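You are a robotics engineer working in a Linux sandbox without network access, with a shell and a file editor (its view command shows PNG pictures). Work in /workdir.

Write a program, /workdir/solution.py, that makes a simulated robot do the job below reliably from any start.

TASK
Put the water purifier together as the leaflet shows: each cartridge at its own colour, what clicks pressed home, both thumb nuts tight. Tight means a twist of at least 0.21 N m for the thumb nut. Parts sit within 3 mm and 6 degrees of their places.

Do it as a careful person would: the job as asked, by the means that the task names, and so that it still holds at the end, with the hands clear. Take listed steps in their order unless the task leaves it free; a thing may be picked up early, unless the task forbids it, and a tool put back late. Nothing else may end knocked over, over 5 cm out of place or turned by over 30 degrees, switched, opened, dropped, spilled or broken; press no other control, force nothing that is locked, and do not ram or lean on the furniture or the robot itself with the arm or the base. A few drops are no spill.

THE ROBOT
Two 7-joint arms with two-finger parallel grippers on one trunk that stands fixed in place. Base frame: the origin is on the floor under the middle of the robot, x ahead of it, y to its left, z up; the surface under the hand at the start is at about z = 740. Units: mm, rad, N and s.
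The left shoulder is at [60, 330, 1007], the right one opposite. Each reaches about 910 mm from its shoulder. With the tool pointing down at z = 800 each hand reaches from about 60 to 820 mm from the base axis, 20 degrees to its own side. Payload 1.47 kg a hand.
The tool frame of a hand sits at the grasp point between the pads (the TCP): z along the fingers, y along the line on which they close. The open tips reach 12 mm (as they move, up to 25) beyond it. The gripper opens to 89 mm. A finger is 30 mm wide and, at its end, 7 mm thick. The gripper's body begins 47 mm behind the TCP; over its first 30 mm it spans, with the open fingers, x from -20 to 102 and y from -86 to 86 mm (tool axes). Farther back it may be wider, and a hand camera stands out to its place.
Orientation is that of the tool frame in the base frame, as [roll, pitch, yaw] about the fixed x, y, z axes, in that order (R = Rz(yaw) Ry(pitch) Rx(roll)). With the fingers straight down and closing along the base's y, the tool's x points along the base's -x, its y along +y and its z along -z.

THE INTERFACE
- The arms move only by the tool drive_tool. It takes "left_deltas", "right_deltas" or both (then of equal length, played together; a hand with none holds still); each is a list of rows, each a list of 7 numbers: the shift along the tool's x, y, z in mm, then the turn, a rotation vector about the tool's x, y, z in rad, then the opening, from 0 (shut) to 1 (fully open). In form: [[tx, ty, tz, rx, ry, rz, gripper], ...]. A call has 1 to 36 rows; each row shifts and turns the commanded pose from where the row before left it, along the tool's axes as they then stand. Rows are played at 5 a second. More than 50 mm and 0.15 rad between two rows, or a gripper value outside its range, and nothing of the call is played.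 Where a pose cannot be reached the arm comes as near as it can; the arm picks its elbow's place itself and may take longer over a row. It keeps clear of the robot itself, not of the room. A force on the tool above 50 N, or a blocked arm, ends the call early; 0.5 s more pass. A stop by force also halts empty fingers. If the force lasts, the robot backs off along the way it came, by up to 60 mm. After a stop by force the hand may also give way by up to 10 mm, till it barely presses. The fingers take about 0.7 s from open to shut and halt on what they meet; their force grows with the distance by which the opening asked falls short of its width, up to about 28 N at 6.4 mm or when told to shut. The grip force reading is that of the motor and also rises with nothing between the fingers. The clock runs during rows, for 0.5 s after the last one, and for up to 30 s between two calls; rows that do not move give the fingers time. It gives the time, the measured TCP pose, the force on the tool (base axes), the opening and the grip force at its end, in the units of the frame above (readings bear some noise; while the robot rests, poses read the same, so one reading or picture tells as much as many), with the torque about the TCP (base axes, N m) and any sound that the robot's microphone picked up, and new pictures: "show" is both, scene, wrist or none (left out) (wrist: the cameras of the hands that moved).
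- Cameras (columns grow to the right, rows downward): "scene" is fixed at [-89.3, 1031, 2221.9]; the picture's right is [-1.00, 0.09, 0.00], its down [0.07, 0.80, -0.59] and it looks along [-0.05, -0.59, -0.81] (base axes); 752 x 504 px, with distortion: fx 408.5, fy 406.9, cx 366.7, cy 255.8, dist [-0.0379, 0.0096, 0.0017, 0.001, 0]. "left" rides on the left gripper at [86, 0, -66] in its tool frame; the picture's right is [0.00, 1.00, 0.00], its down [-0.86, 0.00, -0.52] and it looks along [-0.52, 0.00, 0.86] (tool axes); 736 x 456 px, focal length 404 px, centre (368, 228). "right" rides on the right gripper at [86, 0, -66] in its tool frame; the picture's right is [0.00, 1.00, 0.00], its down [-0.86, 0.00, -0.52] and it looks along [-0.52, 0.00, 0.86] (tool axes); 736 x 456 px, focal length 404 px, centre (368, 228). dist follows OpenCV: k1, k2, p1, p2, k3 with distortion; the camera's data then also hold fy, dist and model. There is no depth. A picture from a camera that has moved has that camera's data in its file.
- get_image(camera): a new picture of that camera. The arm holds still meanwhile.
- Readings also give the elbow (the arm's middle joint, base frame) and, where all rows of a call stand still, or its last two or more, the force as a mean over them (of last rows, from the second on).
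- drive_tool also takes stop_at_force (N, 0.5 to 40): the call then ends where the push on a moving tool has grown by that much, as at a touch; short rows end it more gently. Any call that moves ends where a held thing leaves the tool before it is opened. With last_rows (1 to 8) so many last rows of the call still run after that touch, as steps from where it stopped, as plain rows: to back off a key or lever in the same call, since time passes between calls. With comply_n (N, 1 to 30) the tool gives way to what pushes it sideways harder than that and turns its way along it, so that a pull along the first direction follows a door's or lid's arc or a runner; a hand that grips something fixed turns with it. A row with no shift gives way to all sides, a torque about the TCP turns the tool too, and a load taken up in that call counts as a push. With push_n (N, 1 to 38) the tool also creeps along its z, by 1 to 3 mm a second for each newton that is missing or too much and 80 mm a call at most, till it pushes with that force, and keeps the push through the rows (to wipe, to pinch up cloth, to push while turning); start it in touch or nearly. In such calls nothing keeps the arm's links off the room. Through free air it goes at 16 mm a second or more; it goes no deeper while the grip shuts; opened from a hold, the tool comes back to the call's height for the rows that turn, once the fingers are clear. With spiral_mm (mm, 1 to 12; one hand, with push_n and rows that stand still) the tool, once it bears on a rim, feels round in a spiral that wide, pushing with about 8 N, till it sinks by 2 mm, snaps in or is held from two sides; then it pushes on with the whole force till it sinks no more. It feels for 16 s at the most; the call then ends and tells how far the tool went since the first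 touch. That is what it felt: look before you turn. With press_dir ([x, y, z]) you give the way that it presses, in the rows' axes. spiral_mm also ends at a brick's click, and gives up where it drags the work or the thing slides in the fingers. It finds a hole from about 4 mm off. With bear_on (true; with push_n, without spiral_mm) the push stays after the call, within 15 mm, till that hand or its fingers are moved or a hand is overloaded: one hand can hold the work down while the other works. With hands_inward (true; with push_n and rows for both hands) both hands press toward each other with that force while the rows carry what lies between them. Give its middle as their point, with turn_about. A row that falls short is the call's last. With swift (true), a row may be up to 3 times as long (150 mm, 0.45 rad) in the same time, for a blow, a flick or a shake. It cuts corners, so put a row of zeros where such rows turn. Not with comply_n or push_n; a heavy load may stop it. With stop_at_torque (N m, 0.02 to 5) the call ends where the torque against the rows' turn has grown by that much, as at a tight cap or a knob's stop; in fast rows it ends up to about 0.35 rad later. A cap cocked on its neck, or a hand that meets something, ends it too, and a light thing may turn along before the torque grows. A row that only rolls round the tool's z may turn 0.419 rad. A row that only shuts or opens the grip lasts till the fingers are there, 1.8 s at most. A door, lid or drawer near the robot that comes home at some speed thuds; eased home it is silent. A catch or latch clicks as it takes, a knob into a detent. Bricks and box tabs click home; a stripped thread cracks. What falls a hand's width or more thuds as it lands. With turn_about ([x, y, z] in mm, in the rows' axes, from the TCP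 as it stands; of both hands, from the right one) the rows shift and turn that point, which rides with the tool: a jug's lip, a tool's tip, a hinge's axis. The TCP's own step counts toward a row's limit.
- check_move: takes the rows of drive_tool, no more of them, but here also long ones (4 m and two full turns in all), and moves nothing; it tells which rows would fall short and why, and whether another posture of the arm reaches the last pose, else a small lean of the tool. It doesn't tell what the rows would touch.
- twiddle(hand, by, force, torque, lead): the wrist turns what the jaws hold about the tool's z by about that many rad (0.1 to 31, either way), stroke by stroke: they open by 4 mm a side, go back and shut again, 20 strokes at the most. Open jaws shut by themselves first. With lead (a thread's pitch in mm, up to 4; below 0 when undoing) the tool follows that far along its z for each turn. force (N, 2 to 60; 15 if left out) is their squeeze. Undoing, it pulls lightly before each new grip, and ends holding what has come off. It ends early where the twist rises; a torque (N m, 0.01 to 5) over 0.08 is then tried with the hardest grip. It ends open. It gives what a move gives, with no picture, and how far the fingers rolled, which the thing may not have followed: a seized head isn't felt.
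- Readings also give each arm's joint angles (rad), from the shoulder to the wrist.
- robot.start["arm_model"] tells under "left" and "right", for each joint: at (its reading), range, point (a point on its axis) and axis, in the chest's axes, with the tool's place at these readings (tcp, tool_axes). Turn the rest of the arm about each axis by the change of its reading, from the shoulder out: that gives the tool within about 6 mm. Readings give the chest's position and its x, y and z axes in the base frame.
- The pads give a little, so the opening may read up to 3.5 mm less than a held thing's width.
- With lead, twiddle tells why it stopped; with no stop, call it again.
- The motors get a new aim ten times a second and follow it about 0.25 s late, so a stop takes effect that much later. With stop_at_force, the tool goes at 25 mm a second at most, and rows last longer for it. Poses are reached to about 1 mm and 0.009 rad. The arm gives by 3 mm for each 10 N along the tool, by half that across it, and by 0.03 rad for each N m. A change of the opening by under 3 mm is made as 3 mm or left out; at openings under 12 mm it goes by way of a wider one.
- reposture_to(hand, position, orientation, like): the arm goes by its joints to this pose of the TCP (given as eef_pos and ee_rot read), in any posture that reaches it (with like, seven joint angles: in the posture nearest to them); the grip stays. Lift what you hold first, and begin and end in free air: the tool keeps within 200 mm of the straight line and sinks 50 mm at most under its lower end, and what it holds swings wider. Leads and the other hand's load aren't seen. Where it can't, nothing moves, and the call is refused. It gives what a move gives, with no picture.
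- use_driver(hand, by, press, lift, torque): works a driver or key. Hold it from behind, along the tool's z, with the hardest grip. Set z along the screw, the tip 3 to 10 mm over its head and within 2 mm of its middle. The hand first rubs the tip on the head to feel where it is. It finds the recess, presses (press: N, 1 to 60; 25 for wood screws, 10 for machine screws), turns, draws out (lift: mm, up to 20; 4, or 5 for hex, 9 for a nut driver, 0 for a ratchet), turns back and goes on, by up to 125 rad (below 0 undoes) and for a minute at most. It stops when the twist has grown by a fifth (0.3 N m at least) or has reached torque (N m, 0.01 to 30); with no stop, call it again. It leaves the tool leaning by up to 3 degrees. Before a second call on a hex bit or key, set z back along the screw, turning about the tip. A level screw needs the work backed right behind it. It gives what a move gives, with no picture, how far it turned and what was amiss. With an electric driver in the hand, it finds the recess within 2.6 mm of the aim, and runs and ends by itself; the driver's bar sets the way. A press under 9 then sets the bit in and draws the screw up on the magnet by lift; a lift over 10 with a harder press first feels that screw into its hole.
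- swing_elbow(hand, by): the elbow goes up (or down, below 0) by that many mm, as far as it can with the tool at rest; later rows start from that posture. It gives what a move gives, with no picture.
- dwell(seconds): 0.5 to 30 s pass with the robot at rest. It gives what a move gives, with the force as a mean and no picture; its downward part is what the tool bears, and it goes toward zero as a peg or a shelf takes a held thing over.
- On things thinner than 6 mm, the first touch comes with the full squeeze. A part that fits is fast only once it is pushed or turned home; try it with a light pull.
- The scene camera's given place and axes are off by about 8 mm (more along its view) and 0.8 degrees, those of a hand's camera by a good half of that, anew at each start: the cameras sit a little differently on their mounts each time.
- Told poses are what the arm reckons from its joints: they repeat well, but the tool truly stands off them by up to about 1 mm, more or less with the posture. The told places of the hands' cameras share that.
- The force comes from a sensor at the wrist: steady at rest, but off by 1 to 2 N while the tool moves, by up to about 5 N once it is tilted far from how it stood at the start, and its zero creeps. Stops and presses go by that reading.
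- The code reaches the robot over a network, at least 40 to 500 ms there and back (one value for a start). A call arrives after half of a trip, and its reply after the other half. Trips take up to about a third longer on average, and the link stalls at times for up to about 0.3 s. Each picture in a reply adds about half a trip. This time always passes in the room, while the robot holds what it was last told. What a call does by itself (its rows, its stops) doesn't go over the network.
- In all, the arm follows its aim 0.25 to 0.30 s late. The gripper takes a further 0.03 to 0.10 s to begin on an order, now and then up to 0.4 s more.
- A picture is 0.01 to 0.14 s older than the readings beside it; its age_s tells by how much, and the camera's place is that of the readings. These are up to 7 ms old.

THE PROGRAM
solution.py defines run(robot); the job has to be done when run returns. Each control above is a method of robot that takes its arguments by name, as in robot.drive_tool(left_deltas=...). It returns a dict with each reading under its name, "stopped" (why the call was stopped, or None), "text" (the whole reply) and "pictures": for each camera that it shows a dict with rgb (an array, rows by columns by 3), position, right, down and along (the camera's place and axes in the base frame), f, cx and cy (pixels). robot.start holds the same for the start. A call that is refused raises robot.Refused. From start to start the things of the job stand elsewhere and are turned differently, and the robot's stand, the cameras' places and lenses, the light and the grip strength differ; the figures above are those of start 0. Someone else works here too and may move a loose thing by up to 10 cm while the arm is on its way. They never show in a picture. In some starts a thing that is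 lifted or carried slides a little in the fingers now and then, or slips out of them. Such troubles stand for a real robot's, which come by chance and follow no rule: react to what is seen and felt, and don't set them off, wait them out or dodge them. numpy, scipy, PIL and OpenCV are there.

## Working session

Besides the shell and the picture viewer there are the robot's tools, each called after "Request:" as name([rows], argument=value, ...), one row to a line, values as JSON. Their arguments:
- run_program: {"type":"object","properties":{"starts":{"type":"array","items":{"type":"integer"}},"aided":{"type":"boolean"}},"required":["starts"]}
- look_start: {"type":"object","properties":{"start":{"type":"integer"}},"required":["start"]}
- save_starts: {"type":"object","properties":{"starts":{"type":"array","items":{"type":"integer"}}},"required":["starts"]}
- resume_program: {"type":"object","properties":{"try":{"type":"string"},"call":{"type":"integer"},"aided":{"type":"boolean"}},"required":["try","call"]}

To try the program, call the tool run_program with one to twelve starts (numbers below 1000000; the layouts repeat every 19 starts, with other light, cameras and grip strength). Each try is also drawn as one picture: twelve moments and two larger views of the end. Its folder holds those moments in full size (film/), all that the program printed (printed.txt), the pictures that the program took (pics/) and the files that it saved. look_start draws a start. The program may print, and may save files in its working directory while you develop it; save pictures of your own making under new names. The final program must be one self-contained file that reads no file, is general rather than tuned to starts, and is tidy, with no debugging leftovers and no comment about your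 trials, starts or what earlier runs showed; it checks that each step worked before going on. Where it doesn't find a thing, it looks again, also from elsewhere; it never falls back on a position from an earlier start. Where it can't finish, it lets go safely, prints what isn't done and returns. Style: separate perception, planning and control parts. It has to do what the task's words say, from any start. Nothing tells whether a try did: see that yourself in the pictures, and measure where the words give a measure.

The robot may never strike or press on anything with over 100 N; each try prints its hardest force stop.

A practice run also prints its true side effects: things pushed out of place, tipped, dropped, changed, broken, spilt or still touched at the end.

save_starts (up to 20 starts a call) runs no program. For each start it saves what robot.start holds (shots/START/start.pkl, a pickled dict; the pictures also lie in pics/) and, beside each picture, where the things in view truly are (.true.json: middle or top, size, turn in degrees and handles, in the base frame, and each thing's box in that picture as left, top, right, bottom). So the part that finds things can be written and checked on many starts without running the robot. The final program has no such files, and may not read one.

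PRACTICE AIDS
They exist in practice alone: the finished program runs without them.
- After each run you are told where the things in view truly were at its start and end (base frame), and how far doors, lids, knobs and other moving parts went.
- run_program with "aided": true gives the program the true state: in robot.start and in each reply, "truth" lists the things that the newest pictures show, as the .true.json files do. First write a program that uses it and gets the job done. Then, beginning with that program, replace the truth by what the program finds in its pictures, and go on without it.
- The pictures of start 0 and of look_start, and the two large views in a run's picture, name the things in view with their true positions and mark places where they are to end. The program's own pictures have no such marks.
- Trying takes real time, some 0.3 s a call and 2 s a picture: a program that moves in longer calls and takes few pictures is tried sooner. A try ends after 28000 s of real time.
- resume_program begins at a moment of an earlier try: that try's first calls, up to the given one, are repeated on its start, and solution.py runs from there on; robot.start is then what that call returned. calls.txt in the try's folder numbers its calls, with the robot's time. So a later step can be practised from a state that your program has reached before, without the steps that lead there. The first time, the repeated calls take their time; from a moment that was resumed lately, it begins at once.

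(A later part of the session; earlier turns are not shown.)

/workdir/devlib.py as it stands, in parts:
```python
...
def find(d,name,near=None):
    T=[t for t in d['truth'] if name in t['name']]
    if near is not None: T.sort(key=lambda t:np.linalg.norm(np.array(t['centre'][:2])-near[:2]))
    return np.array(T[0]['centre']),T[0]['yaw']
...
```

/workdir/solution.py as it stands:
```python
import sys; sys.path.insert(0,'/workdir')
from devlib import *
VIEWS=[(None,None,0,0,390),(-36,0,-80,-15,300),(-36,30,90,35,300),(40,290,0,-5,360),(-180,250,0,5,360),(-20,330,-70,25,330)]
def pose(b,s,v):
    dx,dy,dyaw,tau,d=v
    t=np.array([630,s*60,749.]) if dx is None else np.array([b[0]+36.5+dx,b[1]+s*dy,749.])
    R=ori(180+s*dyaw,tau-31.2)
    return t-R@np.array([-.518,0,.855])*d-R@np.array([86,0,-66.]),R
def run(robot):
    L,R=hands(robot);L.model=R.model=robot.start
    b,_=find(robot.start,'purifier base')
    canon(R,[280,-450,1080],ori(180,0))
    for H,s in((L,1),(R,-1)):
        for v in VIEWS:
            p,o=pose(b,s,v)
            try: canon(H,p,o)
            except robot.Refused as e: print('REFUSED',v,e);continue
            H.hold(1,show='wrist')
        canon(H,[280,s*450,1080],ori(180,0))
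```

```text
truly, at the start (base frame, mm): clamp bar middle [755.0, 15.0, 764.0], turned -90.0 degrees; drip grid middle [493.0, -313.0, 759.0], turned 20.0 degrees; sediment cartridge middle [695.0, 335.0, 799.0], turned -90.0 degrees; carbon cartridge middle [605.0, 250.0, 799.0], turned -90.0 degrees; membrane cartridge middle [593.0, 366.0, 772.0], turned -5.0 degrees; mineral cartridge middle [695.0, 250.0, 799.0], turned -90.0 degrees; link piece middle [766.0, -226.0, 759.0], turned -179.0 degrees; link piece middle [760.0, -402.0, 757.0], turned -17.0 degrees; thumb nut middle [548.0, 220.0, 756.0], turned -162.0 degrees; thumb nut middle [402.0, 355.0, 747.0], turned 27.0 degrees; spout middle [605.0, -300.0, 800.0], turned -90.0 degrees; flow knob middle [760.0, -318.0, 760.0], turned -127.0 degrees; blue shorts middle [620.0, 541.0, 777.0], its own corners (two of the hem, then the upper outer ends) [[609.0, 496.0, 745.0], [739.0, 505.0, 745.0], [738.0, 609.0, 750.0], [590.0, 635.0, 746.0]], the middle of its top edge [695.0, 562.0, 745.0], 18% lying open; washing basket middle [640.0, 548.0, 780.0], turned 0.0 degrees; purifier base middle [609.0, 15.0, 823.0], turned -90.0 degrees; brown purifier board middle [655.0, 15.0, 751.0], turned -90.0 degrees
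truly, at the end (base frame, mm): clamp bar middle [755.0, 15.0, 764.0], turned -90.0 degrees; sediment cartridge middle [695.0, 335.0, 799.0], turned -90.0 degrees; carbon cartridge middle [605.0, 250.0, 799.0], turned -90.0 degrees; membrane cartridge middle [593.0, 366.0, 772.0], turned -5.0 degrees; mineral cartridge middle [695.0, 250.0, 799.0], turned -90.0 degrees; link piece middle [766.0, -226.0, 759.0], turned -179.0 degrees; link piece middle [760.0, -402.0, 757.0], turned -17.0 degrees; thumb nut middle [548.0, 220.0, 756.0], turned -162.0 degrees; thumb nut middle [402.0, 355.0, 747.0], turned 27.0 degrees; spout middle [605.0, -300.0, 800.0], turned -90.0 degrees; flow knob middle [760.0, -318.0, 760.0], turned -127.0 degrees
0.7 p [279.2, 449.7, 1080.4] [-3.14, -0.003, 0.0] F [-0.1, 0.0, 0.1] T [0.0, -0.02, 0.0] w 88.7 0.1 []
   q [-0.483, -0.785, -0.01, 2.361, -0.007, 1.56, -0.49]
   canon [[ 0.54  0.08 -0.    1.93 -0.42  0.7   0.81]] [0.]
reposture_to t 33.8 p [590.3, -60.9, 1037.4] [3.138, -0.546, 0.0] F [0.4, -0.3, -0.3] T [0.04, 0.05, 0.03] w 88.7 0.2 []
   q [0.433, 0.073, 0.112, 1.932, -0.443, 0.707, 0.82]
hold t 35.4 p [590.4, -59.8, 1037.8] [3.138, -0.546, 0.0] F [0.2, -0.2, -0.2] T [0.03, 0.02, 0.03] w 88.7 0.1 []
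   canon [[ 0.24  0.29  0.01  1.96  1.08  0.84 -1.89]] [0.]
reposture_to t 39.2 p [594.4, -73.0, 931.0] [3.14, -0.805, 1.396] F [0.5, 0.4, 0.6] T [-0.11, 0.09, 0.05] w 88.7 0.0 []
   q [0.22, 0.286, 0.033, 1.963, 1.068, 0.834, -1.881]
hold t 40.0 p [594.4, -72.8, 931.1] [3.14, -0.805, 1.396] F [0.6, 0.4, 0.4] T [-0.09, 0.08, 0.05] w 88.7 0.2 []
   canon [[0.38 0.44 0.   1.56 0.07 1.12 1.92]] [0.]
reposture_to t 45.1 p [609.6, -96.6, 934.7] [3.141, 0.065, -1.567] F [0.4, -0.2, 0.2] T [0.02, 0.07, -0.01] w 88.7 0.0 []
   q [0.394, 0.436, -0.017, 1.56, 0.075, 1.122, 1.913]
hold t 45.9 p [609.6, -96.3, 934.3] [3.14, 0.065, -1.569] F [0.6, 0.0, 0.2] T [0.0, 0.09, 0.0] w 88.7 0.2 []
   canon [[ 0.1  -0.04 -0.    2.25 -0.19  0.31  0.26]] [0.]
reposture_to t 48.7 p [623.8, -274.9, 1003.1] [-3.14, -0.632, -0.003] F [0.4, 0.0, -0.1] T [0.0, 0.05, 0.01] w 88.7 0.0 []
   q [0.133, -0.042, -0.035, 2.257, -0.197, 0.304, 0.269]
hold t 49.5 p [623.9, -274.7, 1003.3] [-3.138, -0.632, -0.003] F [0.4, -0.2, -0.1] T [0.01, 0.05, 0.02] w 88.7 0.2 []
   canon [[ 0.29 -0.57 -0.    2.6  -0.2   0.69  0.42]] [0.]
reposture_to t 51.0 p [448.8, -234.8, 1010.4] [3.138, -0.461, 0.005] F [0.5, -0.3, 0.0] T [0.04, 0.08, 0.02] w 88.7 0.1 []
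   q [0.276, -0.576, 0.012, 2.601, -0.192, 0.682, 0.405]
hold t 51.8 p [448.9, -234.8, 1010.4] [3.138, -0.456, 0.005] F [0.6, -0.3, -0.1] T [0.04, 0.08, 0.03] w 88.7 0.0 []
   canon [[ 0.09  0.37  0.    1.55  0.11  1.17 -1.17]] [0.]
reposture_to t 54.4 p [646.5, -257.3, 972.6] [3.141, -0.105, 1.223] F [0.5, 0.1, 0.1] T [-0.02, 0.08, 0.0] w 88.7 0.1 []
   q [0.075, 0.374, 0.017, 1.552, 0.096, 1.175, -1.168]
hold t 55.2 p [646.3, -257.3, 973.0] [3.14, -0.105, 1.221] F [0.4, 0.3, 0.2] T [-0.06, 0.07, 0.0] w 88.7 0.1 []
   canon [[-0.5  -0.78  0.    2.36 -0.    1.56 -0.5 ]] [0.]
reposture_to t 57.3 p [279.9, -450.1, 1080.2] [3.138, -0.007, 0.0] F [0.0, 0.1, 0.2] T [-0.01, 0.02, -0.01] w 88.7 0.0 []
   q [-0.483, -0.785, -0.009, 2.363, -0.007, 1.557, -0.49]

start 29: the program ran to its end; ended at 63 s after 27 calls; force stops 0; side effects: none; picture: runs/019_start29/film.png
truly, at the start (base frame, mm): clamp bar middle [755.0, 15.0, 764.0], turned -90.0 degrees; drip grid middle [502.0, -246.0, 759.0], turned 153.0 degrees; sediment cartridge middle [695.0, 335.0, 799.0], turned -90.0 degrees; carbon cartridge middle [612.0, 296.0, 772.0], turned -109.0 degrees; membrane cartridge middle [618.0, 390.0, 772.0], turned -149.0 degrees; mineral cartridge middle [648.0, 215.0, 772.0], turned -130.0 degrees; link piece middle [777.0, -236.0, 759.0], turned -19.0 degrees; link piece middle [670.0, -225.0, 759.0], turned -90.0 degrees; thumb nut middle [388.0, 232.0, 747.0], turned -66.0 degrees; thumb nut middle [441.0, 366.0, 747.0], turned 3.0 degrees; spout middle [605.0, -300.0, 801.0], turned -90.0 degrees; flow knob middle [722.0, -364.0, 760.0], turned 52.0 degrees; blue shorts middle [620.0, 541.0, 777.0], its own corners (two of the hem, then the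 upper outer ends) [[609.0, 496.0, 745.0], [739.0, 505.0, 745.0], [738.0, 609.0, 750.0], [590.0, 635.0, 746.0]], the middle of its top edge [695.0, 562.0, 745.0], 18% lying open; washing basket middle [640.0, 548.0, 780.0], turned 0.0 degrees; purifier base middle [609.0, 15.0, 823.0], turned -90.0 degrees
truly, at the end (base frame, mm): clamp bar middle [755.0, 15.0, 764.0], turned -90.0 degrees; drip grid middle [502.0, -246.0, 759.0], turned 153.0 degrees; sediment cartridge middle [695.0, 335.0, 799.0], turned -90.0 degrees; carbon cartridge middle [612.0, 296.0, 772.0], turned -109.0 degrees; membrane cartridge middle [618.0, 390.0, 772.0], turned -149.0 degrees; mineral cartridge middle [648.0, 215.0, 772.0], turned -130.0 degrees; link piece middle [777.0, -236.0, 759.0], turned -19.0 degrees; link piece middle [670.0, -225.0, 759.0], turned -90.0 degrees; thumb nut middle [388.0, 232.0, 747.0], turned -66.0 degrees; thumb nut middle [441.0, 366.0, 747.0], turned 3.0 degrees; spout middle [605.0, -300.0, 801.0], turned -90.0 degrees; flow knob middle [722.0, -364.0, 760.0], turned 52.0 degrees
0.0, -0.002] F [0.4, -0.5, -0.4] T [0.08, 0.04, 0.01] w 88.8 0.0 []
   q [-0.487, -0.78, -0.009, 2.358, -0.005, 1.564, -0.494]
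   canon [[ 0.54  0.07 -0.    1.93 -0.42  0.7   0.81]] [0.]
reposture_to t 37.4 p [590.8, -59.8, 1038.1] [3.14, -0.543, -0.002] F [-0.2, 0.0, -0.4] T [0.0, -0.07, 0.01] w 88.8 0.1 []
   q [0.415, 0.077, 0.131, 1.925, -0.44, 0.712, 0.819]
hold t 38.4 p [590.7, -59.9, 1038.0] [3.141, -0.543, -0.002] F [-0.2, -0.1, -0.4] T [0.02, -0.07, 0.0] w 88.8 0.1 []
   canon [[ 0.24  0.29  0.01  1.96  1.08  0.84 -1.89]] [0.]
reposture_to t 42.5 p [594.2, -73.3, 930.5] [-3.14, -0.806, 1.389] F [-0.2, -0.5, -0.2] T [0.08, -0.01, -0.01] w 88.8 0.0 []
   q [0.244, 0.286, 0.005, 1.963, 1.079, 0.84, -1.883]
hold t 43.5 p [594.2, -73.1, 930.7] [-3.14, -0.806, 1.391] F [-0.2, -0.5, -0.3] T [0.08, 0.0, -0.02] w 88.8 0.2 []
   canon [[0.38 0.44 0.   1.56 0.07 1.12 1.92]] [0.]
reposture_to t 49.0 p [609.4, -97.1, 934.5] [3.141, 0.07, -1.569] F [-0.1, -0.4, -0.3] T [0.06, 0.0, 0.0] w 88.8 0.0 []
   q [0.407, 0.435, -0.037, 1.566, 0.089, 1.119, 1.906]
hold t 50.0 p [609.5, -97.0, 934.5] [3.141, 0.07, -1.569] F [0.0, -0.4, -0.2] T [0.07, 0.0, 0.0] w 88.8 0.1 []
   canon [[ 0.1  -0.04 -0.    2.26 -0.19  0.31  0.26]] [0.]
reposture_to t 53.0 p [623.6, -275.7, 1003.4] [-3.138, -0.634, -0.003] F [-0.3, 0.0, -0.5] T [0.01, -0.07, -0.01] w 88.8 0.1 []
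   q [0.152, -0.045, -0.056, 2.258, -0.192, 0.302, 0.262]
hold t 54.0 p [623.8, -275.1, 1003.3] [-3.136, -0.632, -0.003] F [-0.2, -0.1, -0.5] T [0.01, -0.07, -0.01] w 88.8 0.1 []
   canon [[ 0.29 -0.57 -0.    2.6  -0.2   0.69  0.42]] [0.]
reposture_to t 55.7 p [448.6, -235.0, 1010.5] [-3.141, -0.461, 0.0] F [0.1, 0.0, -0.4] T [0.01, -0.04, 0.01] w 88.8 0.1 []
   q [0.272, -0.576, 0.014, 2.601, -0.19, 0.681, 0.408]
hold t 56.8 p [448.7, -235.0, 1010.5] [3.141, -0.457, -0.002] F [-0.1, 0.0, -0.4] T [0.01, -0.06, 0.01] w 88.8 0.1 []
   canon [[ 0.09  0.37  0.    1.55  0.11  1.17 -1.17]] [0.]
reposture_to t 59.6 p [646.5, -258.2, 972.9] [-3.141, -0.109, 1.223] F [-0.2, -0.1, -0.1] T [0.02, -0.03, 0.01] w 88.8 0.0 []
   q [0.086, 0.372, 0.0, 1.552, 0.106, 1.175, -1.176]
hold t 60.6 p [646.2, -257.8, 973.0] [3.14, -0.109, 1.223] F [-0.3, -0.1, -0.1] T [0.02, -0.04, 0.0] w 88.8 0.0 []
   canon [[-0.5  -0.78  0.    2.36  0.    1.56 -0.5 ]] [0.]
reposture_to t 63.1 p [279.5, -449.9, 1080.2] [-3.138, -0.007, -0.002] F [-0.1, -0.2, -0.2] T [0.03, 0.0, 0.0] w 88.8 0.1 []
   q [-0.485, -0.784, -0.012, 2.361, -0.003, 1.56, -0.492]

start 30: the program ran to its end; ended at 66 s after 27 calls; force stops 0; side effects: none; picture: runs/019_start30/film.png
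truly, at the start (base frame, mm): clamp bar middle [755.0, -35.0, 764.0], turned -90.0 degrees; drip grid middle [507.0, -383.0, 759.0], turned -37.0 degrees; sediment cartridge middle [695.0, 285.0, 799.0], turned -90.0 degrees; carbon cartridge middle [628.0, 193.0, 772.0], turned 163.0 degrees; membrane cartridge middle [547.0, 284.0, 772.0], turned 86.0 degrees; mineral cartridge middle [695.0, 200.0, 799.0], turned -90.0 degrees; link piece middle [658.0, -307.0, 759.0], turned -66.0 degrees; link piece middle [765.0, -438.0, 759.0], turned 84.0 degrees; thumb nut middle [400.0, 168.0, 747.0], turned 58.0 degrees; thumb nut middle [419.0, 258.0, 747.0], turned 97.0 degrees; spout middle [605.0, -350.0, 800.0], turned -90.0 degrees; flow knob middle [660.0, -404.0, 760.0], turned -35.0 degrees; purifier base middle [608.0, -35.0, 823.0], turned -90.0 degrees; blue shorts middle [620.0, 491.0, 777.0], its own corners (two of the hem, then the upper outer ends) [[609.0, 446.0, 745.0], [739.0, 455.0, 745.0], [738.0, 559.0, 750.0], [590.0, 585.0, 746.0]], the middle of its top edge [695.0, 512.0, 745.0], 18% lying open; rice bin lever middle [675.0, 715.0, 836.0], slid to -0.0 (shut 0.0, open 40.0); washing basket middle [640.0, 498.0, 780.0], turned 0.0 degrees
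truly, at the end (base frame, mm): clamp bar middle [755.0, -35.0, 764.0], turned -90.0 degrees; drip grid middle [507.0, -383.0, 759.0], turned -37.0 degrees; sediment cartridge middle [695.0, 285.0, 799.0], turned -90.0 degrees; carbon cartridge middle [628.0, 193.0, 772.0], turned 163.0 degrees; membrane cartridge middle [547.0, 284.0, 772.0], turned 86.0 degrees; mineral cartridge middle [695.0, 200.0, 799.0], turned -90.0 degrees; link piece middle [658.0, -307.0, 759.0], turned -66.0 degrees; link piece middle [765.0, -438.0, 759.0], turned 84.0 degrees; thumb nut middle [400.0, 168.0, 747.0], turned 58.0 degrees; thumb nut middle [419.0, 258.0, 747.0], turned 97.0 degrees; spout middle [605.0, -350.0, 800.0], turned -90.0 degrees; flow knob middle [660.0, -404.0, 760.0], turned -35.0 degrees
truly, parts that move: rice bin lever slides from 0 (shut) to 40 (open) mm: -0 at the start, -0 to -0 on the way, -0 at the end
-0.002] F [0.2, 0.0, -0.3] T [0.01, 0.04, 0.0] w 88.7 0.1 []
   q [-0.483, -0.784, -0.012, 2.363, -0.005, 1.557, -0.494]
   canon [[ 0.54  0.08 -0.    1.93 -0.42  0.7   0.81]] [0.]
reposture_to t 37.9 p [590.4, -60.9, 1038.1] [3.138, -0.544, 0.0] F [0.3, -0.3, 0.1] T [0.05, 0.04, 0.02] w 88.7 0.0 []
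   q [0.426, 0.075, 0.119, 1.929, -0.443, 0.712, 0.82]
hold t 39.8 p [590.7, -60.1, 1038.2] [3.138, -0.544, 0.0] F [-0.1, -0.6, -0.4] T [0.09, -0.05, 0.04] w 88.7 0.1 []
   canon [[ 0.14  0.26  0.01  1.99  1.05  0.91 -1.94]] [0.]
reposture_to t 44.1 p [592.8, -123.0, 930.8] [-3.142, -0.806, 1.396] F [0.0, -0.2, 0.5] T [-0.01, 0.0, 0.0] w 88.7 0.0 []
   q [0.098, 0.257, 0.051, 1.997, 1.037, 0.904, -1.936]
hold t 45.2 p [592.8, -123.1, 930.9] [-3.142, -0.806, 1.395] F [-0.2, -0.3, 0.6] T [-0.02, -0.01, -0.01] w 88.7 0.1 []
   canon [[0.3  0.37 0.   1.65 0.07 1.1  1.84]] [0.]
reposture_to t 50.6 p [608.9, -146.9, 934.3] [-3.14, 0.064, -1.565] F [-0.5, -0.3, 0.2] T [0.05, -0.07, -0.01] w 88.7 0.1 []
   q [0.347, 0.375, -0.056, 1.653, 0.091, 1.098, 1.82]
hold t 51.7 p [608.9, -146.9, 934.5] [-3.14, 0.064, -1.565] F [-0.5, -0.2, 0.2] T [0.03, -0.07, -0.01] w 88.7 0.0 []
   canon [[ 0.01 -0.06 -0.    2.27 -0.02  0.29  0.02]] [0.]
reposture_to t 55.0 p [623.1, -325.3, 1003.9] [-3.142, -0.63, -0.004] F [0.2, -0.2, -0.2] T [0.03, 0.0, 0.01] w 88.7 0.1 []
   q [0.08, -0.056, -0.072, 2.272, -0.033, 0.295, 0.038]
hold t 56.1 p [623.1, -325.2, 1003.8] [-3.14, -0.63, -0.004] F [0.1, 0.3, -0.3] T [-0.03, -0.03, -0.04] w 88.7 0.0 []
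   canon [[ 0.14 -0.62 -0.    2.64 -0.1   0.68  0.2 ]] [0.]
reposture_to t 58.2 p [447.4, -285.1, 1010.3] [3.14, -0.461, -0.004] F [-0.1, 0.3, -0.4] T [-0.02, -0.04, -0.02] w 88.7 0.0 []
   q [0.138, -0.627, 0.002, 2.641, -0.101, 0.674, 0.209]
hold t 59.3 p [447.6, -285.1, 1010.4] [-3.142, -0.459, -0.004] F [0.2, 0.2, -0.5] T [-0.03, -0.01, -0.02] w 88.7 0.0 []
   canon [[ 0.    0.36  0.    1.57  0.11  1.18 -1.26]] [0.]
reposture_to t 62.2 p [645.3, -307.4, 973.5] [-3.138, -0.106, 1.222] F [-0.2, -0.3, -0.3] T [0.06, -0.04, 0.0] w 88.7 0.1 []
   q [0.007, 0.363, -0.007, 1.562, 0.112, 1.185, -1.262]
hold t 63.3 p [645.2, -307.4, 973.3] [-3.14, -0.106, 1.22] F [-0.2, -0.4, 0.3] T [0.06, -0.04, -0.01] w 88.7 0.1 []
   canon [[-0.5  -0.78  0.    2.36  0.    1.56 -0.5 ]] [0.]
reposture_to t 65.8 p [280.1, -450.1, 1080.0] [3.138, -0.002, 0.0] F [-0.4, -0.3, 0.1] T [0.05, -0.07, 0.0] w 88.7 0.0 []
   q [-0.485, -0.782, -0.007, 2.361, -0.009, 1.559, -0.49]
```

```bash
cd /workdir && python - <<'E'
s=open('solution.py').read()
s=s.replace("    b,_=find(robot.start,'purifier base')\n","    sys.stdout=open('log.txt','w')\n    b,_=find(robot.start,'clamp bar');b=b-[146.5,0,0]\n")
open('solution.py','w').write(s)
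E
cp solution.py survey_script.py; ls runs/019_start20; du -sh runs/019_start20; df -h /workdir | tail -1
```

```text
calls.txt
film
film.png
k001.pkl
k002.pkl
k003.pkl
k004.pkl
k005.pkl
k006.pkl
k007.pkl
k008.pkl
k009.pkl
k010.pkl
k011.pkl
k012.pkl
pics
printed.txt
solution.py
24M	runs/019_start20
/dev/vda        252G  2.2G   80G   3% /
```

Request:
run_program(starts=[19,24,27,31,32,33,34,35,36,37], aided=true)

```text
start 19: the program ran to its end; ended at 57 s after 27 calls; force stops 0; side effects: none; picture: runs/020_start19/film.png
truly, at the start (base frame, mm): clamp bar middle [755.0, -85.0, 764.0], turned -90.0 degrees; drip grid middle [452.0, -231.0, 756.0], turned 46.0 degrees; sediment cartridge middle [695.0, 235.0, 799.0], turned -90.0 degrees; carbon cartridge middle [604.0, 193.0, 772.0], turned 149.0 degrees; membrane cartridge middle [579.0, 293.0, 772.0], turned 129.0 degrees; mineral cartridge middle [681.0, 161.0, 772.0], turned 18.0 degrees; link piece middle [730.0, -325.0, 759.0], turned -90.0 degrees; link piece middle [738.0, -448.0, 759.0], turned -69.0 degrees; thumb nut middle [529.0, 214.0, 756.0], turned 177.0 degrees; thumb nut middle [505.0, 275.0, 756.0], turned -150.0 degrees; spout middle [605.0, -400.0, 801.0], turned -90.0 degrees; flow knob middle [808.0, -354.0, 760.0], turned -62.0 degrees; blue shorts middle [620.0, 441.0, 777.0], its own corners (two of the hem, then the upper outer ends) [[609.0, 396.0, 745.0], [739.0, 405.0, 745.0], [738.0, 509.0, 750.0], [589.0, 535.0, 746.0]], the middle of its top edge [695.0, 462.0, 745.0], 18% lying open
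truly, at the end (base frame, mm): clamp bar middle [755.0, -85.0, 764.0], turned -90.0 degrees; drip grid middle [452.0, -231.0, 756.0], turned 46.0 degrees; sediment cartridge middle [695.0, 235.0, 799.0], turned -90.0 degrees; carbon cartridge middle [604.0, 193.0, 772.0], turned 149.0 degrees; membrane cartridge middle [579.0, 293.0, 772.0], turned 129.0 degrees; mineral cartridge middle [681.0, 161.0, 772.0], turned 18.0 degrees; link piece middle [730.0, -325.0, 759.0], turned -90.0 degrees; link piece middle [738.0, -448.0, 759.0], turned -69.0 degrees; thumb nut middle [529.0, 214.0, 756.0], turned 177.0 degrees; thumb nut middle [505.0, 275.0, 756.0], turned -150.0 degrees; spout middle [605.0, -400.0, 801.0], turned -90.0 degrees; flow knob middle [808.0, -354.0, 760.0], turned -62.0 degrees

start 24: the program ran to its end; ended at 56 s after 27 calls; force stops 0; side effects: none; picture: runs/020_start24/film.png
truly, at the start (base frame, mm): clamp bar middle [755.0, -85.0, 764.0], turned -90.0 degrees; drip grid middle [501.0, -379.0, 759.0], turned -131.0 degrees; sediment cartridge middle [695.0, 235.0, 799.0], turned -90.0 degrees; carbon cartridge middle [602.0, 134.0, 772.0], turned -14.0 degrees; membrane cartridge middle [587.0, 266.0, 772.0], turned -15.0 degrees; mineral cartridge middle [691.0, 174.0, 772.0], turned 49.0 degrees; link piece middle [736.0, -357.0, 759.0], turned -15.0 degrees; link piece middle [772.0, -421.0, 759.0], turned -177.0 degrees; thumb nut middle [525.0, 301.0, 756.0], turned 75.0 degrees; spout middle [605.0, -400.0, 800.0], turned -90.0 degrees; flow knob middle [649.0, -404.0, 760.0], turned -149.0 degrees; rice bin lever middle [675.0, 665.0, 836.0], slid to -0.0 (shut 0.0, open 40.0); blue shorts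 middle [620.0, 441.0, 777.0], its own corners (two of the hem, then the upper outer ends) [[609.0, 396.0, 745.0], [739.0, 405.0, 745.0], [738.0, 509.0, 750.0], [589.0, 535.0, 746.0]], the middle of its top edge [695.0, 462.0, 745.0], 18% lying open; washing basket middle [640.0, 448.0, 780.0], turned 0.0 degrees
truly, at the end (base frame, mm): clamp bar middle [755.0, -85.0, 764.0], turned -90.0 degrees; drip grid middle [501.0, -379.0, 759.0], turned -131.0 degrees; sediment cartridge middle [695.0, 235.0, 799.0], turned -90.0 degrees; carbon cartridge middle [602.0, 134.0, 772.0], turned -14.0 degrees; membrane cartridge middle [587.0, 266.0, 772.0], turned -15.0 degrees; mineral cartridge middle [691.0, 174.0, 772.0], turned 49.0 degrees; link piece middle [736.0, -357.0, 759.0], turned -15.0 degrees; link piece middle [772.0, -421.0, 759.0], turned -177.0 degrees; thumb nut middle [442.0, 191.0, 747.0], turned 25.0 degrees; thumb nut middle [525.0, 301.0, 756.0], turned 75.0 degrees; spout middle [605.0, -400.0, 800.0], turned -90.0 degrees; flow knob middle [649.0, -404.0, 760.0], turned -149.0 degrees
truly, parts that move: rice bin lever slides from 0 (shut) to 40 (open) mm: -0 at the start, -0 to -0 on the way, -0 at the end

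start 27: the program ran to its end; ended at 53 s after 27 calls; force stops 0; side effects: none; picture: runs/020_start27/film.png
truly, at the start (base frame, mm): clamp bar middle [805.0, 15.0, 764.0], turned -90.0 degrees; drip grid middle [549.0, -269.0, 759.0], turned -139.0 degrees; sediment cartridge middle [742.0, 375.0, 772.0], turned 89.0 degrees; carbon cartridge middle [685.0, 263.0, 772.0], turned -1.0 degrees; membrane cartridge middle [569.0, 339.0, 772.0], turned 14.0 degrees; mineral cartridge middle [745.0, 250.0, 799.0], turned -90.0 degrees; link piece middle [738.0, -405.0, 757.0], turned -157.0 degrees; link piece middle [723.0, -282.0, 759.0], turned -180.0 degrees; thumb nut middle [388.0, 171.0, 747.0], turned 18.0 degrees; thumb nut middle [528.0, 404.0, 753.0], turned -121.0 degrees; spout middle [655.0, -300.0, 801.0], turned -90.0 degrees; flow knob middle [828.0, -248.0, 760.0], turned -25.0 degrees; blue shorts middle [669.0, 542.0, 777.0], its own corners (two of the hem, then the upper outer ends) [[659.0, 496.0, 745.0], [789.0, 505.0, 745.0], [787.0, 610.0, 750.0], [639.0, 635.0, 746.0]], the middle of its top edge [745.0, 562.0, 745.0], 18% lying open; washing basket middle [690.0, 548.0, 780.0], turned 0.0 degrees; rice bin lever middle [725.0, 765.0, 836.0], slid to -0.0 (shut 0.0, open 40.0)
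truly, at the end (base frame, mm): clamp bar middle [805.0, 15.0, 764.0], turned -90.0 degrees; drip grid middle [549.0, -269.0, 759.0], turned -139.0 degrees; sediment cartridge middle [742.0, 375.0, 772.0], turned 89.0 degrees; carbon cartridge middle [685.0, 263.0, 772.0], turned -1.0 degrees; membrane cartridge middle [569.0, 339.0, 772.0], turned 14.0 degrees; mineral cartridge middle [745.0, 250.0, 799.0], turned -90.0 degrees; link piece middle [738.0, -405.0, 757.0], turned -157.0 degrees; link piece middle [723.0, -282.0, 759.0], turned -180.0 degrees; thumb nut middle [388.0, 171.0, 747.0], turned 18.0 degrees; thumb nut middle [528.0, 404.0, 753.0], turned -121.0 degrees; spout middle [655.0, -300.0, 801.0], turned -90.0 degrees; flow knob middle [828.0, -248.0, 760.0], turned -25.0 degrees
truly, parts that move: rice bin lever slides from 0 (shut) to 40 (open) mm: -0 at the start, -0 to -0 on the way, -0 at the end

start 31: the program ran to its end; ended at 64 s after 27 calls; force stops 0; side effects: none; picture: runs/020_start31/film.png
truly, at the start (base frame, mm): clamp bar middle [755.0, 15.0, 764.0], turned -90.0 degrees; drip grid middle [494.0, -275.0, 759.0], turned 135.0 degrees; sediment cartridge middle [695.0, 335.0, 799.0], turned -90.0 degrees; carbon cartridge middle [582.0, 222.0, 772.0], turned 57.0 degrees; membrane cartridge middle [619.0, 347.0, 772.0], turned 94.0 degrees; mineral cartridge middle [685.0, 224.0, 772.0], turned -19.0 degrees; link piece middle [679.0, -363.0, 759.0], turned -132.0 degrees; link piece middle [727.0, -222.0, 759.0], turned 34.0 degrees; thumb nut middle [442.0, 207.0, 747.0], turned 51.0 degrees; thumb nut middle [488.0, 319.0, 756.0], turned -168.0 degrees; spout middle [605.0, -300.0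, 800.0], turned -90.0 degrees; purifier base middle [609.0, 15.0, 823.0], turned -90.0 degrees; brown purifier board middle [655.0, 15.0, 751.0], turned -90.0 degrees
truly, at the end (base frame, mm): clamp bar middle [755.0, 15.0, 764.0], turned -90.0 degrees; drip grid middle [494.0, -275.0, 759.0], turned 135.0 degrees; sediment cartridge middle [695.0, 335.0, 799.0], turned -90.0 degrees; carbon cartridge middle [582.0, 222.0, 772.0], turned 57.0 degrees; membrane cartridge middle [619.0, 347.0, 772.0], turned 94.0 degrees; mineral cartridge middle [685.0, 224.0, 772.0], turned -19.0 degrees; link piece middle [679.0, -363.0, 759.0], turned -132.0 degrees; link piece middle [727.0, -222.0, 759.0], turned 34.0 degrees; thumb nut middle [442.0, 207.0, 747.0], turned 51.0 degrees; thumb nut middle [488.0, 319.0, 756.0], turned -168.0 degrees; spout middle [605.0, -300.0, 800.0], turned -90.0 degrees; flow knob middle [789.0, -336.0, 760.0], turned 135.0 degrees

start 32: the program ran to its end; ended at 60 s after 27 calls; force stops 0; side effects: none; picture: runs/020_start32/film.png
truly, at the start (base frame, mm): clamp bar middle [755.0, 115.0, 764.0], turned -90.0 degrees; drip grid middle [415.0, -66.0, 750.0], turned -77.0 degrees; sediment cartridge middle [697.0, 489.0, 772.0], turned -82.0 degrees; carbon cartridge middle [595.0, 377.0, 772.0], turned 54.0 degrees; membrane cartridge middle [606.0, 483.0, 772.0], turned 41.0 degrees; mineral cartridge middle [676.0, 339.0, 772.0], turned 129.0 degrees; link piece middle [752.0, -158.0, 759.0], turned -146.0 degrees; link piece middle [670.0, -125.0, 759.0], turned -90.0 degrees; thumb nut middle [530.0, 350.0, 756.0], turned -90.0 degrees; thumb nut middle [525.0, 441.0, 756.0], turned 24.0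 degrees; spout middle [605.0, -200.0, 801.0], turned -90.0 degrees; flow knob middle [728.0, -279.0, 760.0], turned 74.0 degrees; purifier base middle [609.0, 115.0, 823.0], turned -90.0 degrees; brown purifier board middle [655.0, 115.0, 751.0], turned -90.0 degrees
truly, at the end (base frame, mm): clamp bar middle [755.0, 115.0, 764.0], turned -90.0 degrees; drip grid middle [415.0, -66.0, 750.0], turned -77.0 degrees; sediment cartridge middle [697.0, 489.0, 772.0], turned -82.0 degrees; carbon cartridge middle [595.0, 377.0, 772.0], turned 54.0 degrees; membrane cartridge middle [606.0, 483.0, 772.0], turned 41.0 degrees; mineral cartridge middle [676.0, 339.0, 772.0], turned 129.0 degrees; link piece middle [752.0, -158.0, 759.0], turned -146.0 degrees; thumb nut middle [530.0, 350.0, 756.0], turned -90.0 degrees; thumb nut middle [525.0, 441.0, 756.0], turned 24.0 degrees

start 33: the program ran to its end; ended at 71 s after 27 calls; force stops 0; side effects: none; picture: runs/020_start33/film.png
truly, at the start (base frame, mm): clamp bar middle [805.0, 15.0, 764.0], turned -90.0 degrees; drip grid middle [511.0, -182.0, 756.0], turned -47.0 degrees; sediment cartridge middle [735.0, 402.0, 772.0], turned 62.0 degrees; carbon cartridge middle [618.0, 307.0, 772.0], turned 30.0 degrees; membrane cartridge middle [627.0, 399.0, 772.0], turned -84.0 degrees; mineral cartridge middle [755.0, 232.0, 772.0], turned -1.0 degrees; link piece middle [746.0, -270.0, 759.0], turned 149.0 degrees; link piece middle [844.0, -282.0, 759.0], turned 111.0 degrees; thumb nut middle [484.0, 275.0, 747.0], turned 157.0 degrees; thumb nut middle [558.0, 403.0, 756.0], turned 166.0 degrees; spout middle [655.0, -300.0, 800.0], turned -90.0 degrees; flow knob middle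 [768.0, -388.0, 760.0], turned 68.0 degrees; purifier base middle [659.0, 15.0, 823.0], turned -90.0 degrees
truly, at the end (base frame, mm): clamp bar middle [805.0, 15.0, 764.0], turned -90.0 degrees; drip grid middle [511.0, -182.0, 756.0], turned -47.0 degrees; sediment cartridge middle [735.0, 402.0, 772.0], turned 62.0 degrees; carbon cartridge middle [618.0, 307.0, 772.0], turned 30.0 degrees; membrane cartridge middle [627.0, 399.0, 772.0], turned -84.0 degrees; mineral cartridge middle [755.0, 232.0, 772.0], turned -1.0 degrees; link piece middle [746.0, -270.0, 759.0], turned 149.0 degrees; link piece middle [844.0, -282.0, 759.0], turned 111.0 degrees; thumb nut middle [484.0, 275.0, 747.0], turned 157.0 degrees; thumb nut middle [558.0, 403.0, 756.0], turned 166.0 degrees; spout middle [655.0, -300.0, 800.0], turned -90.0 degrees; flow knob middle [768.0, -388.0, 760.0], turned 68.0 degrees

start 34: the program ran to its end; ended at 58 s after 27 calls; force stops 0; side effects: none; picture: runs/020_start34/film.png
truly, at the start (base frame, mm): clamp bar middle [805.0, 115.0, 764.0], turned -90.0 degrees; drip grid middle [499.0, -90.0, 755.0], turned 170.0 degrees; sediment cartridge middle [709.0, 445.0, 772.0], turned 72.0 degrees; carbon cartridge middle [650.0, 347.0, 772.0], turned 23.0 degrees; membrane cartridge middle [592.0, 484.0, 772.0], turned -97.0 degrees; mineral cartridge middle [745.0, 350.0, 799.0], turned -90.0 degrees; link piece middle [737.0, -182.0, 759.0], turned -118.0 degrees; link piece middle [859.0, -191.0, 759.0], turned -52.0 degrees; thumb nut middle [547.0, 360.0, 756.0], turned -10.0 degrees; thumb nut middle [492.0, 396.0, 747.0], turned 114.0 degrees; spout middle [655.0, -200.0, 801.0], turned -90.0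 degrees; flow knob middle [738.0, -281.0, 760.0], turned 101.0 degrees; purifier base middle [659.0, 115.0, 823.0], turned -90.0 degrees; blue shorts middle [669.0, 642.0, 777.0], its own corners (two of the hem, then the upper outer ends) [[659.0, 596.0, 745.0], [789.0, 605.0, 745.0], [787.0, 710.0, 750.0], [639.0, 735.0, 746.0]], the middle of its top edge [745.0, 662.0, 745.0], 18% lying open; washing basket middle [690.0, 648.0, 780.0], turned 0.0 degrees; brown purifier board middle [705.0, 115.0, 751.0], turned -90.0 degrees
truly, at the end (base frame, mm): clamp bar middle [805.0, 115.0, 764.0], turned -90.0 degrees; sediment cartridge middle [709.0, 445.0, 772.0], turned 72.0 degrees; carbon cartridge middle [650.0, 347.0, 772.0], turned 23.0 degrees; membrane cartridge middle [592.0, 484.0, 772.0], turned -97.0 degrees; mineral cartridge middle [745.0, 350.0, 799.0], turned -90.0 degrees; link piece middle [737.0, -182.0, 759.0], turned -118.0 degrees; link piece middle [859.0, -191.0, 759.0], turned -52.0 degrees; thumb nut middle [547.0, 360.0, 756.0], turned -10.0 degrees; thumb nut middle [492.0, 396.0, 747.0], turned 114.0 degrees; spout middle [655.0, -200.0, 801.0], turned -90.0 degrees; flow knob middle [738.0, -281.0, 760.0], turned 101.0 degrees

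start 35: the program ran to its end; ended at 64 s after 27 calls; force stops 0; side effects: none; picture: runs/020_start35/film.png
truly, at the start (base frame, mm): clamp bar middle [755.0, 15.0, 764.0], turned -90.0 degrees; drip grid middle [535.0, -297.0, 759.0], turned 147.0 degrees; sediment cartridge middle [691.0, 365.0, 772.0], turned -10.0 degrees; carbon cartridge middle [605.0, 250.0, 799.0], turned -90.0 degrees; membrane cartridge middle [630.0, 371.0, 772.0], turned -36.0 degrees; mineral cartridge middle [668.0, 222.0, 772.0], turned -67.0 degrees; link piece middle [766.0, -252.0, 759.0], turned -168.0 degrees; link piece middle [670.0, -225.0, 759.0], turned -90.0 degrees; thumb nut middle [394.0, 207.0, 747.0], turned 5.0 degrees; thumb nut middle [423.0, 262.0, 747.0], turned -100.0 degrees; spout middle [605.0, -300.0, 801.0], turned -90.0 degrees; flow knob middle [802.0, -332.0, 760.0], turned -14.0 degrees; purifier base middle [609.0, 15.0, 823.0], turned -90.0 degrees; brown purifier board middle [655.0, 15.0, 751.0], turned -90.0 degrees
truly, at the end (base frame, mm): clamp bar middle [755.0, 15.0, 764.0], turned -90.0 degrees; drip grid middle [535.0, -297.0, 759.0], turned 147.0 degrees; sediment cartridge middle [691.0, 365.0, 772.0], turned -10.0 degrees; carbon cartridge middle [605.0, 250.0, 799.0], turned -90.0 degrees; membrane cartridge middle [630.0, 371.0, 772.0], turned -36.0 degrees; mineral cartridge middle [668.0, 222.0, 772.0], turned -67.0 degrees; link piece middle [766.0, -252.0, 759.0], turned -168.0 degrees; thumb nut middle [394.0, 207.0, 747.0], turned 5.0 degrees; thumb nut middle [423.0, 262.0, 747.0], turned -100.0 degrees; spout middle [605.0, -300.0, 801.0], turned -90.0 degrees

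start 36: the program ran to its end; ended at 62 s after 27 calls; force stops 0; side effects: none; picture: runs/020_start36/film.png
truly, at the start (base frame, mm): clamp bar middle [755.0, -85.0, 764.0], turned -90.0 degrees; drip grid middle [466.0, -301.0, 757.0], turned 118.0 degrees; sediment cartridge middle [667.0, 260.0, 772.0], turned -141.0 degrees; carbon cartridge middle [573.0, 154.0, 772.0], turned 38.0 degrees; membrane cartridge middle [605.0, 235.0, 799.0], turned -90.0 degrees; mineral cartridge middle [655.0, 164.0, 772.0], turned -155.0 degrees; link piece middle [774.0, -321.0, 759.0], turned -62.0 degrees; link piece middle [767.0, -429.0, 759.0], turned 108.0 degrees; thumb nut middle [476.0, 202.0, 752.0], turned -171.0 degrees; thumb nut middle [529.0, 253.0, 756.0], turned 93.0 degrees; spout middle [605.0, -400.0, 800.0], turned -90.0 degrees; flow knob middle [680.0, -332.0, 760.0], turned -5.0 degrees; purifier base middle [608.0, -85.0, 823.0], turned -90.0 degrees; brown purifier board middle [655.0, -85.0, 751.0], turned -90.0 degrees; blue shorts middle [620.0, 441.0, 777.0], its own corners (two of the hem, then the upper outer ends) [[609.0, 396.0, 745.0], [739.0, 405.0, 745.0], [738.0, 509.0, 750.0], [589.0, 535.0, 746.0]], the middle of its top edge [695.0, 462.0, 745.0], 18% lying open; washing basket middle [640.0, 448.0, 780.0], turned 0.0 degrees
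truly, at the end (base frame, mm): clamp bar middle [755.0, -85.0, 764.0], turned -90.0 degrees; drip grid middle [466.0, -301.0, 757.0], turned 118.0 degrees; sediment cartridge middle [667.0, 260.0, 772.0], turned -141.0 degrees; carbon cartridge middle [573.0, 154.0, 772.0], turned 38.0 degrees; membrane cartridge middle [605.0, 235.0, 799.0], turned -90.0 degrees; mineral cartridge middle [655.0, 164.0, 772.0], turned -155.0 degrees; link piece middle [774.0, -321.0, 759.0], turned -62.0 degrees; link piece middle [767.0, -429.0, 759.0], turned 108.0 degrees; thumb nut middle [476.0, 202.0, 752.0], turned -171.0 degrees; thumb nut middle [529.0, 253.0, 756.0], turned 93.0 degrees; spout middle [605.0, -400.0, 800.0], turned -90.0 degrees; flow knob middle [680.0, -332.0, 760.0], turned -5.0 degrees

start 37: the program ran to its end; ended at 61 s after 27 calls; force stops 0; side effects: none; picture: runs/020_start37/film.png
truly, at the start (base frame, mm): clamp bar middle [755.0, 15.0, 764.0], turned -90.0 degrees; drip grid middle [369.0, -229.0, 750.0], turned 129.0 degrees; sediment cartridge middle [694.0, 359.0, 772.0], turned -101.0 degrees; carbon cartridge middle [605.0, 250.0, 799.0], turned -90.0 degrees; membrane cartridge middle [572.0, 364.0, 772.0], turned -79.0 degrees; mineral cartridge middle [687.0, 282.0, 772.0], turned 142.0 degrees; link piece middle [722.0, -391.0, 759.0], turned -174.0 degrees; link piece middle [683.0, -228.0, 759.0], turned 153.0 degrees; thumb nut middle [477.0, 298.0, 752.0], turned -170.0 degrees; thumb nut middle [491.0, 393.0, 756.0], turned -142.0 degrees; spout middle [605.0, -300.0, 801.0], turned -90.0 degrees; flow knob middle [762.0, -318.0, 760.0], turned -33.0 degrees; purifier base middle [609.0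, 15.0, 823.0], turned -90.0 degrees; brown purifier board middle [655.0, 15.0, 751.0], turned -90.0 degrees
truly, at the end (base frame, mm): clamp bar middle [755.0, 15.0, 764.0], turned -90.0 degrees; drip grid middle [369.0, -229.0, 750.0], turned 129.0 degrees; sediment cartridge middle [694.0, 359.0, 772.0], turned -101.0 degrees; carbon cartridge middle [605.0, 250.0, 799.0], turned -90.0 degrees; membrane cartridge middle [572.0, 364.0, 772.0], turned -79.0 degrees; mineral cartridge middle [687.0, 282.0, 772.0], turned 142.0 degrees; link piece middle [722.0, -391.0, 759.0], turned -174.0 degrees; link piece middle [683.0, -228.0, 759.0], turned 153.0 degrees; thumb nut middle [477.0, 298.0, 752.0], turned -170.0 degrees; thumb nut middle [491.0, 393.0, 756.0], turned -142.0 degrees; spout middle [605.0, -300.0, 801.0], turned -90.0 degrees; flow knob middle [762.0, -318.0, 760.0], turned -33.0 degrees
```

```bash
cd /workdir && mkdir -p data && for s in 20 21 22 23 25 26 28 29 30; do ln -sfn ../runs/019_start$s data/$s; done; for s in 19 24 27 31 32 33 34 35 36 37; do ln -sfn ../runs/020_start$s data/$s; done; cat > sv.py <<'E'
import pickle,sys,numpy as np,cv2
def load(S,k): return pickle.load(open(f'/workdir/data/{S}/k{k:03d}.pkl','rb'))
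def sheet(ims,cols,scale=1,name='v/a.png'):
    ims=[cv2.resize(i,None,fx=scale,fy=scale,interpolation=cv2.INTER_AREA) if scale!=1 else i for i in ims]
    h=max(i.shape[0] for i in ims);w=max(i.shape[1] for i in ims)
    rows=-(-len(ims)//cols);o=np.zeros((rows*h,cols*w,3),np.uint8)
    for n,i in enumerate(ims): o[n//cols*h:n//cols*h+i.shape[0],n%cols*w:n%cols*w+i.shape[1]]=i
    cv2.imwrite('/workdir/'+name,o[...,::-1])
if __name__=='__main__':
    S=int(sys.argv[1]);ims=[]
    for k in range(1,13):
        side,d=load(S,k);ims.append(np.array(d['pictures'][side]['rgb'],np.uint8))
    sheet(ims,3,.72)
E
python sv.py 21
```

```text
(no output)
```

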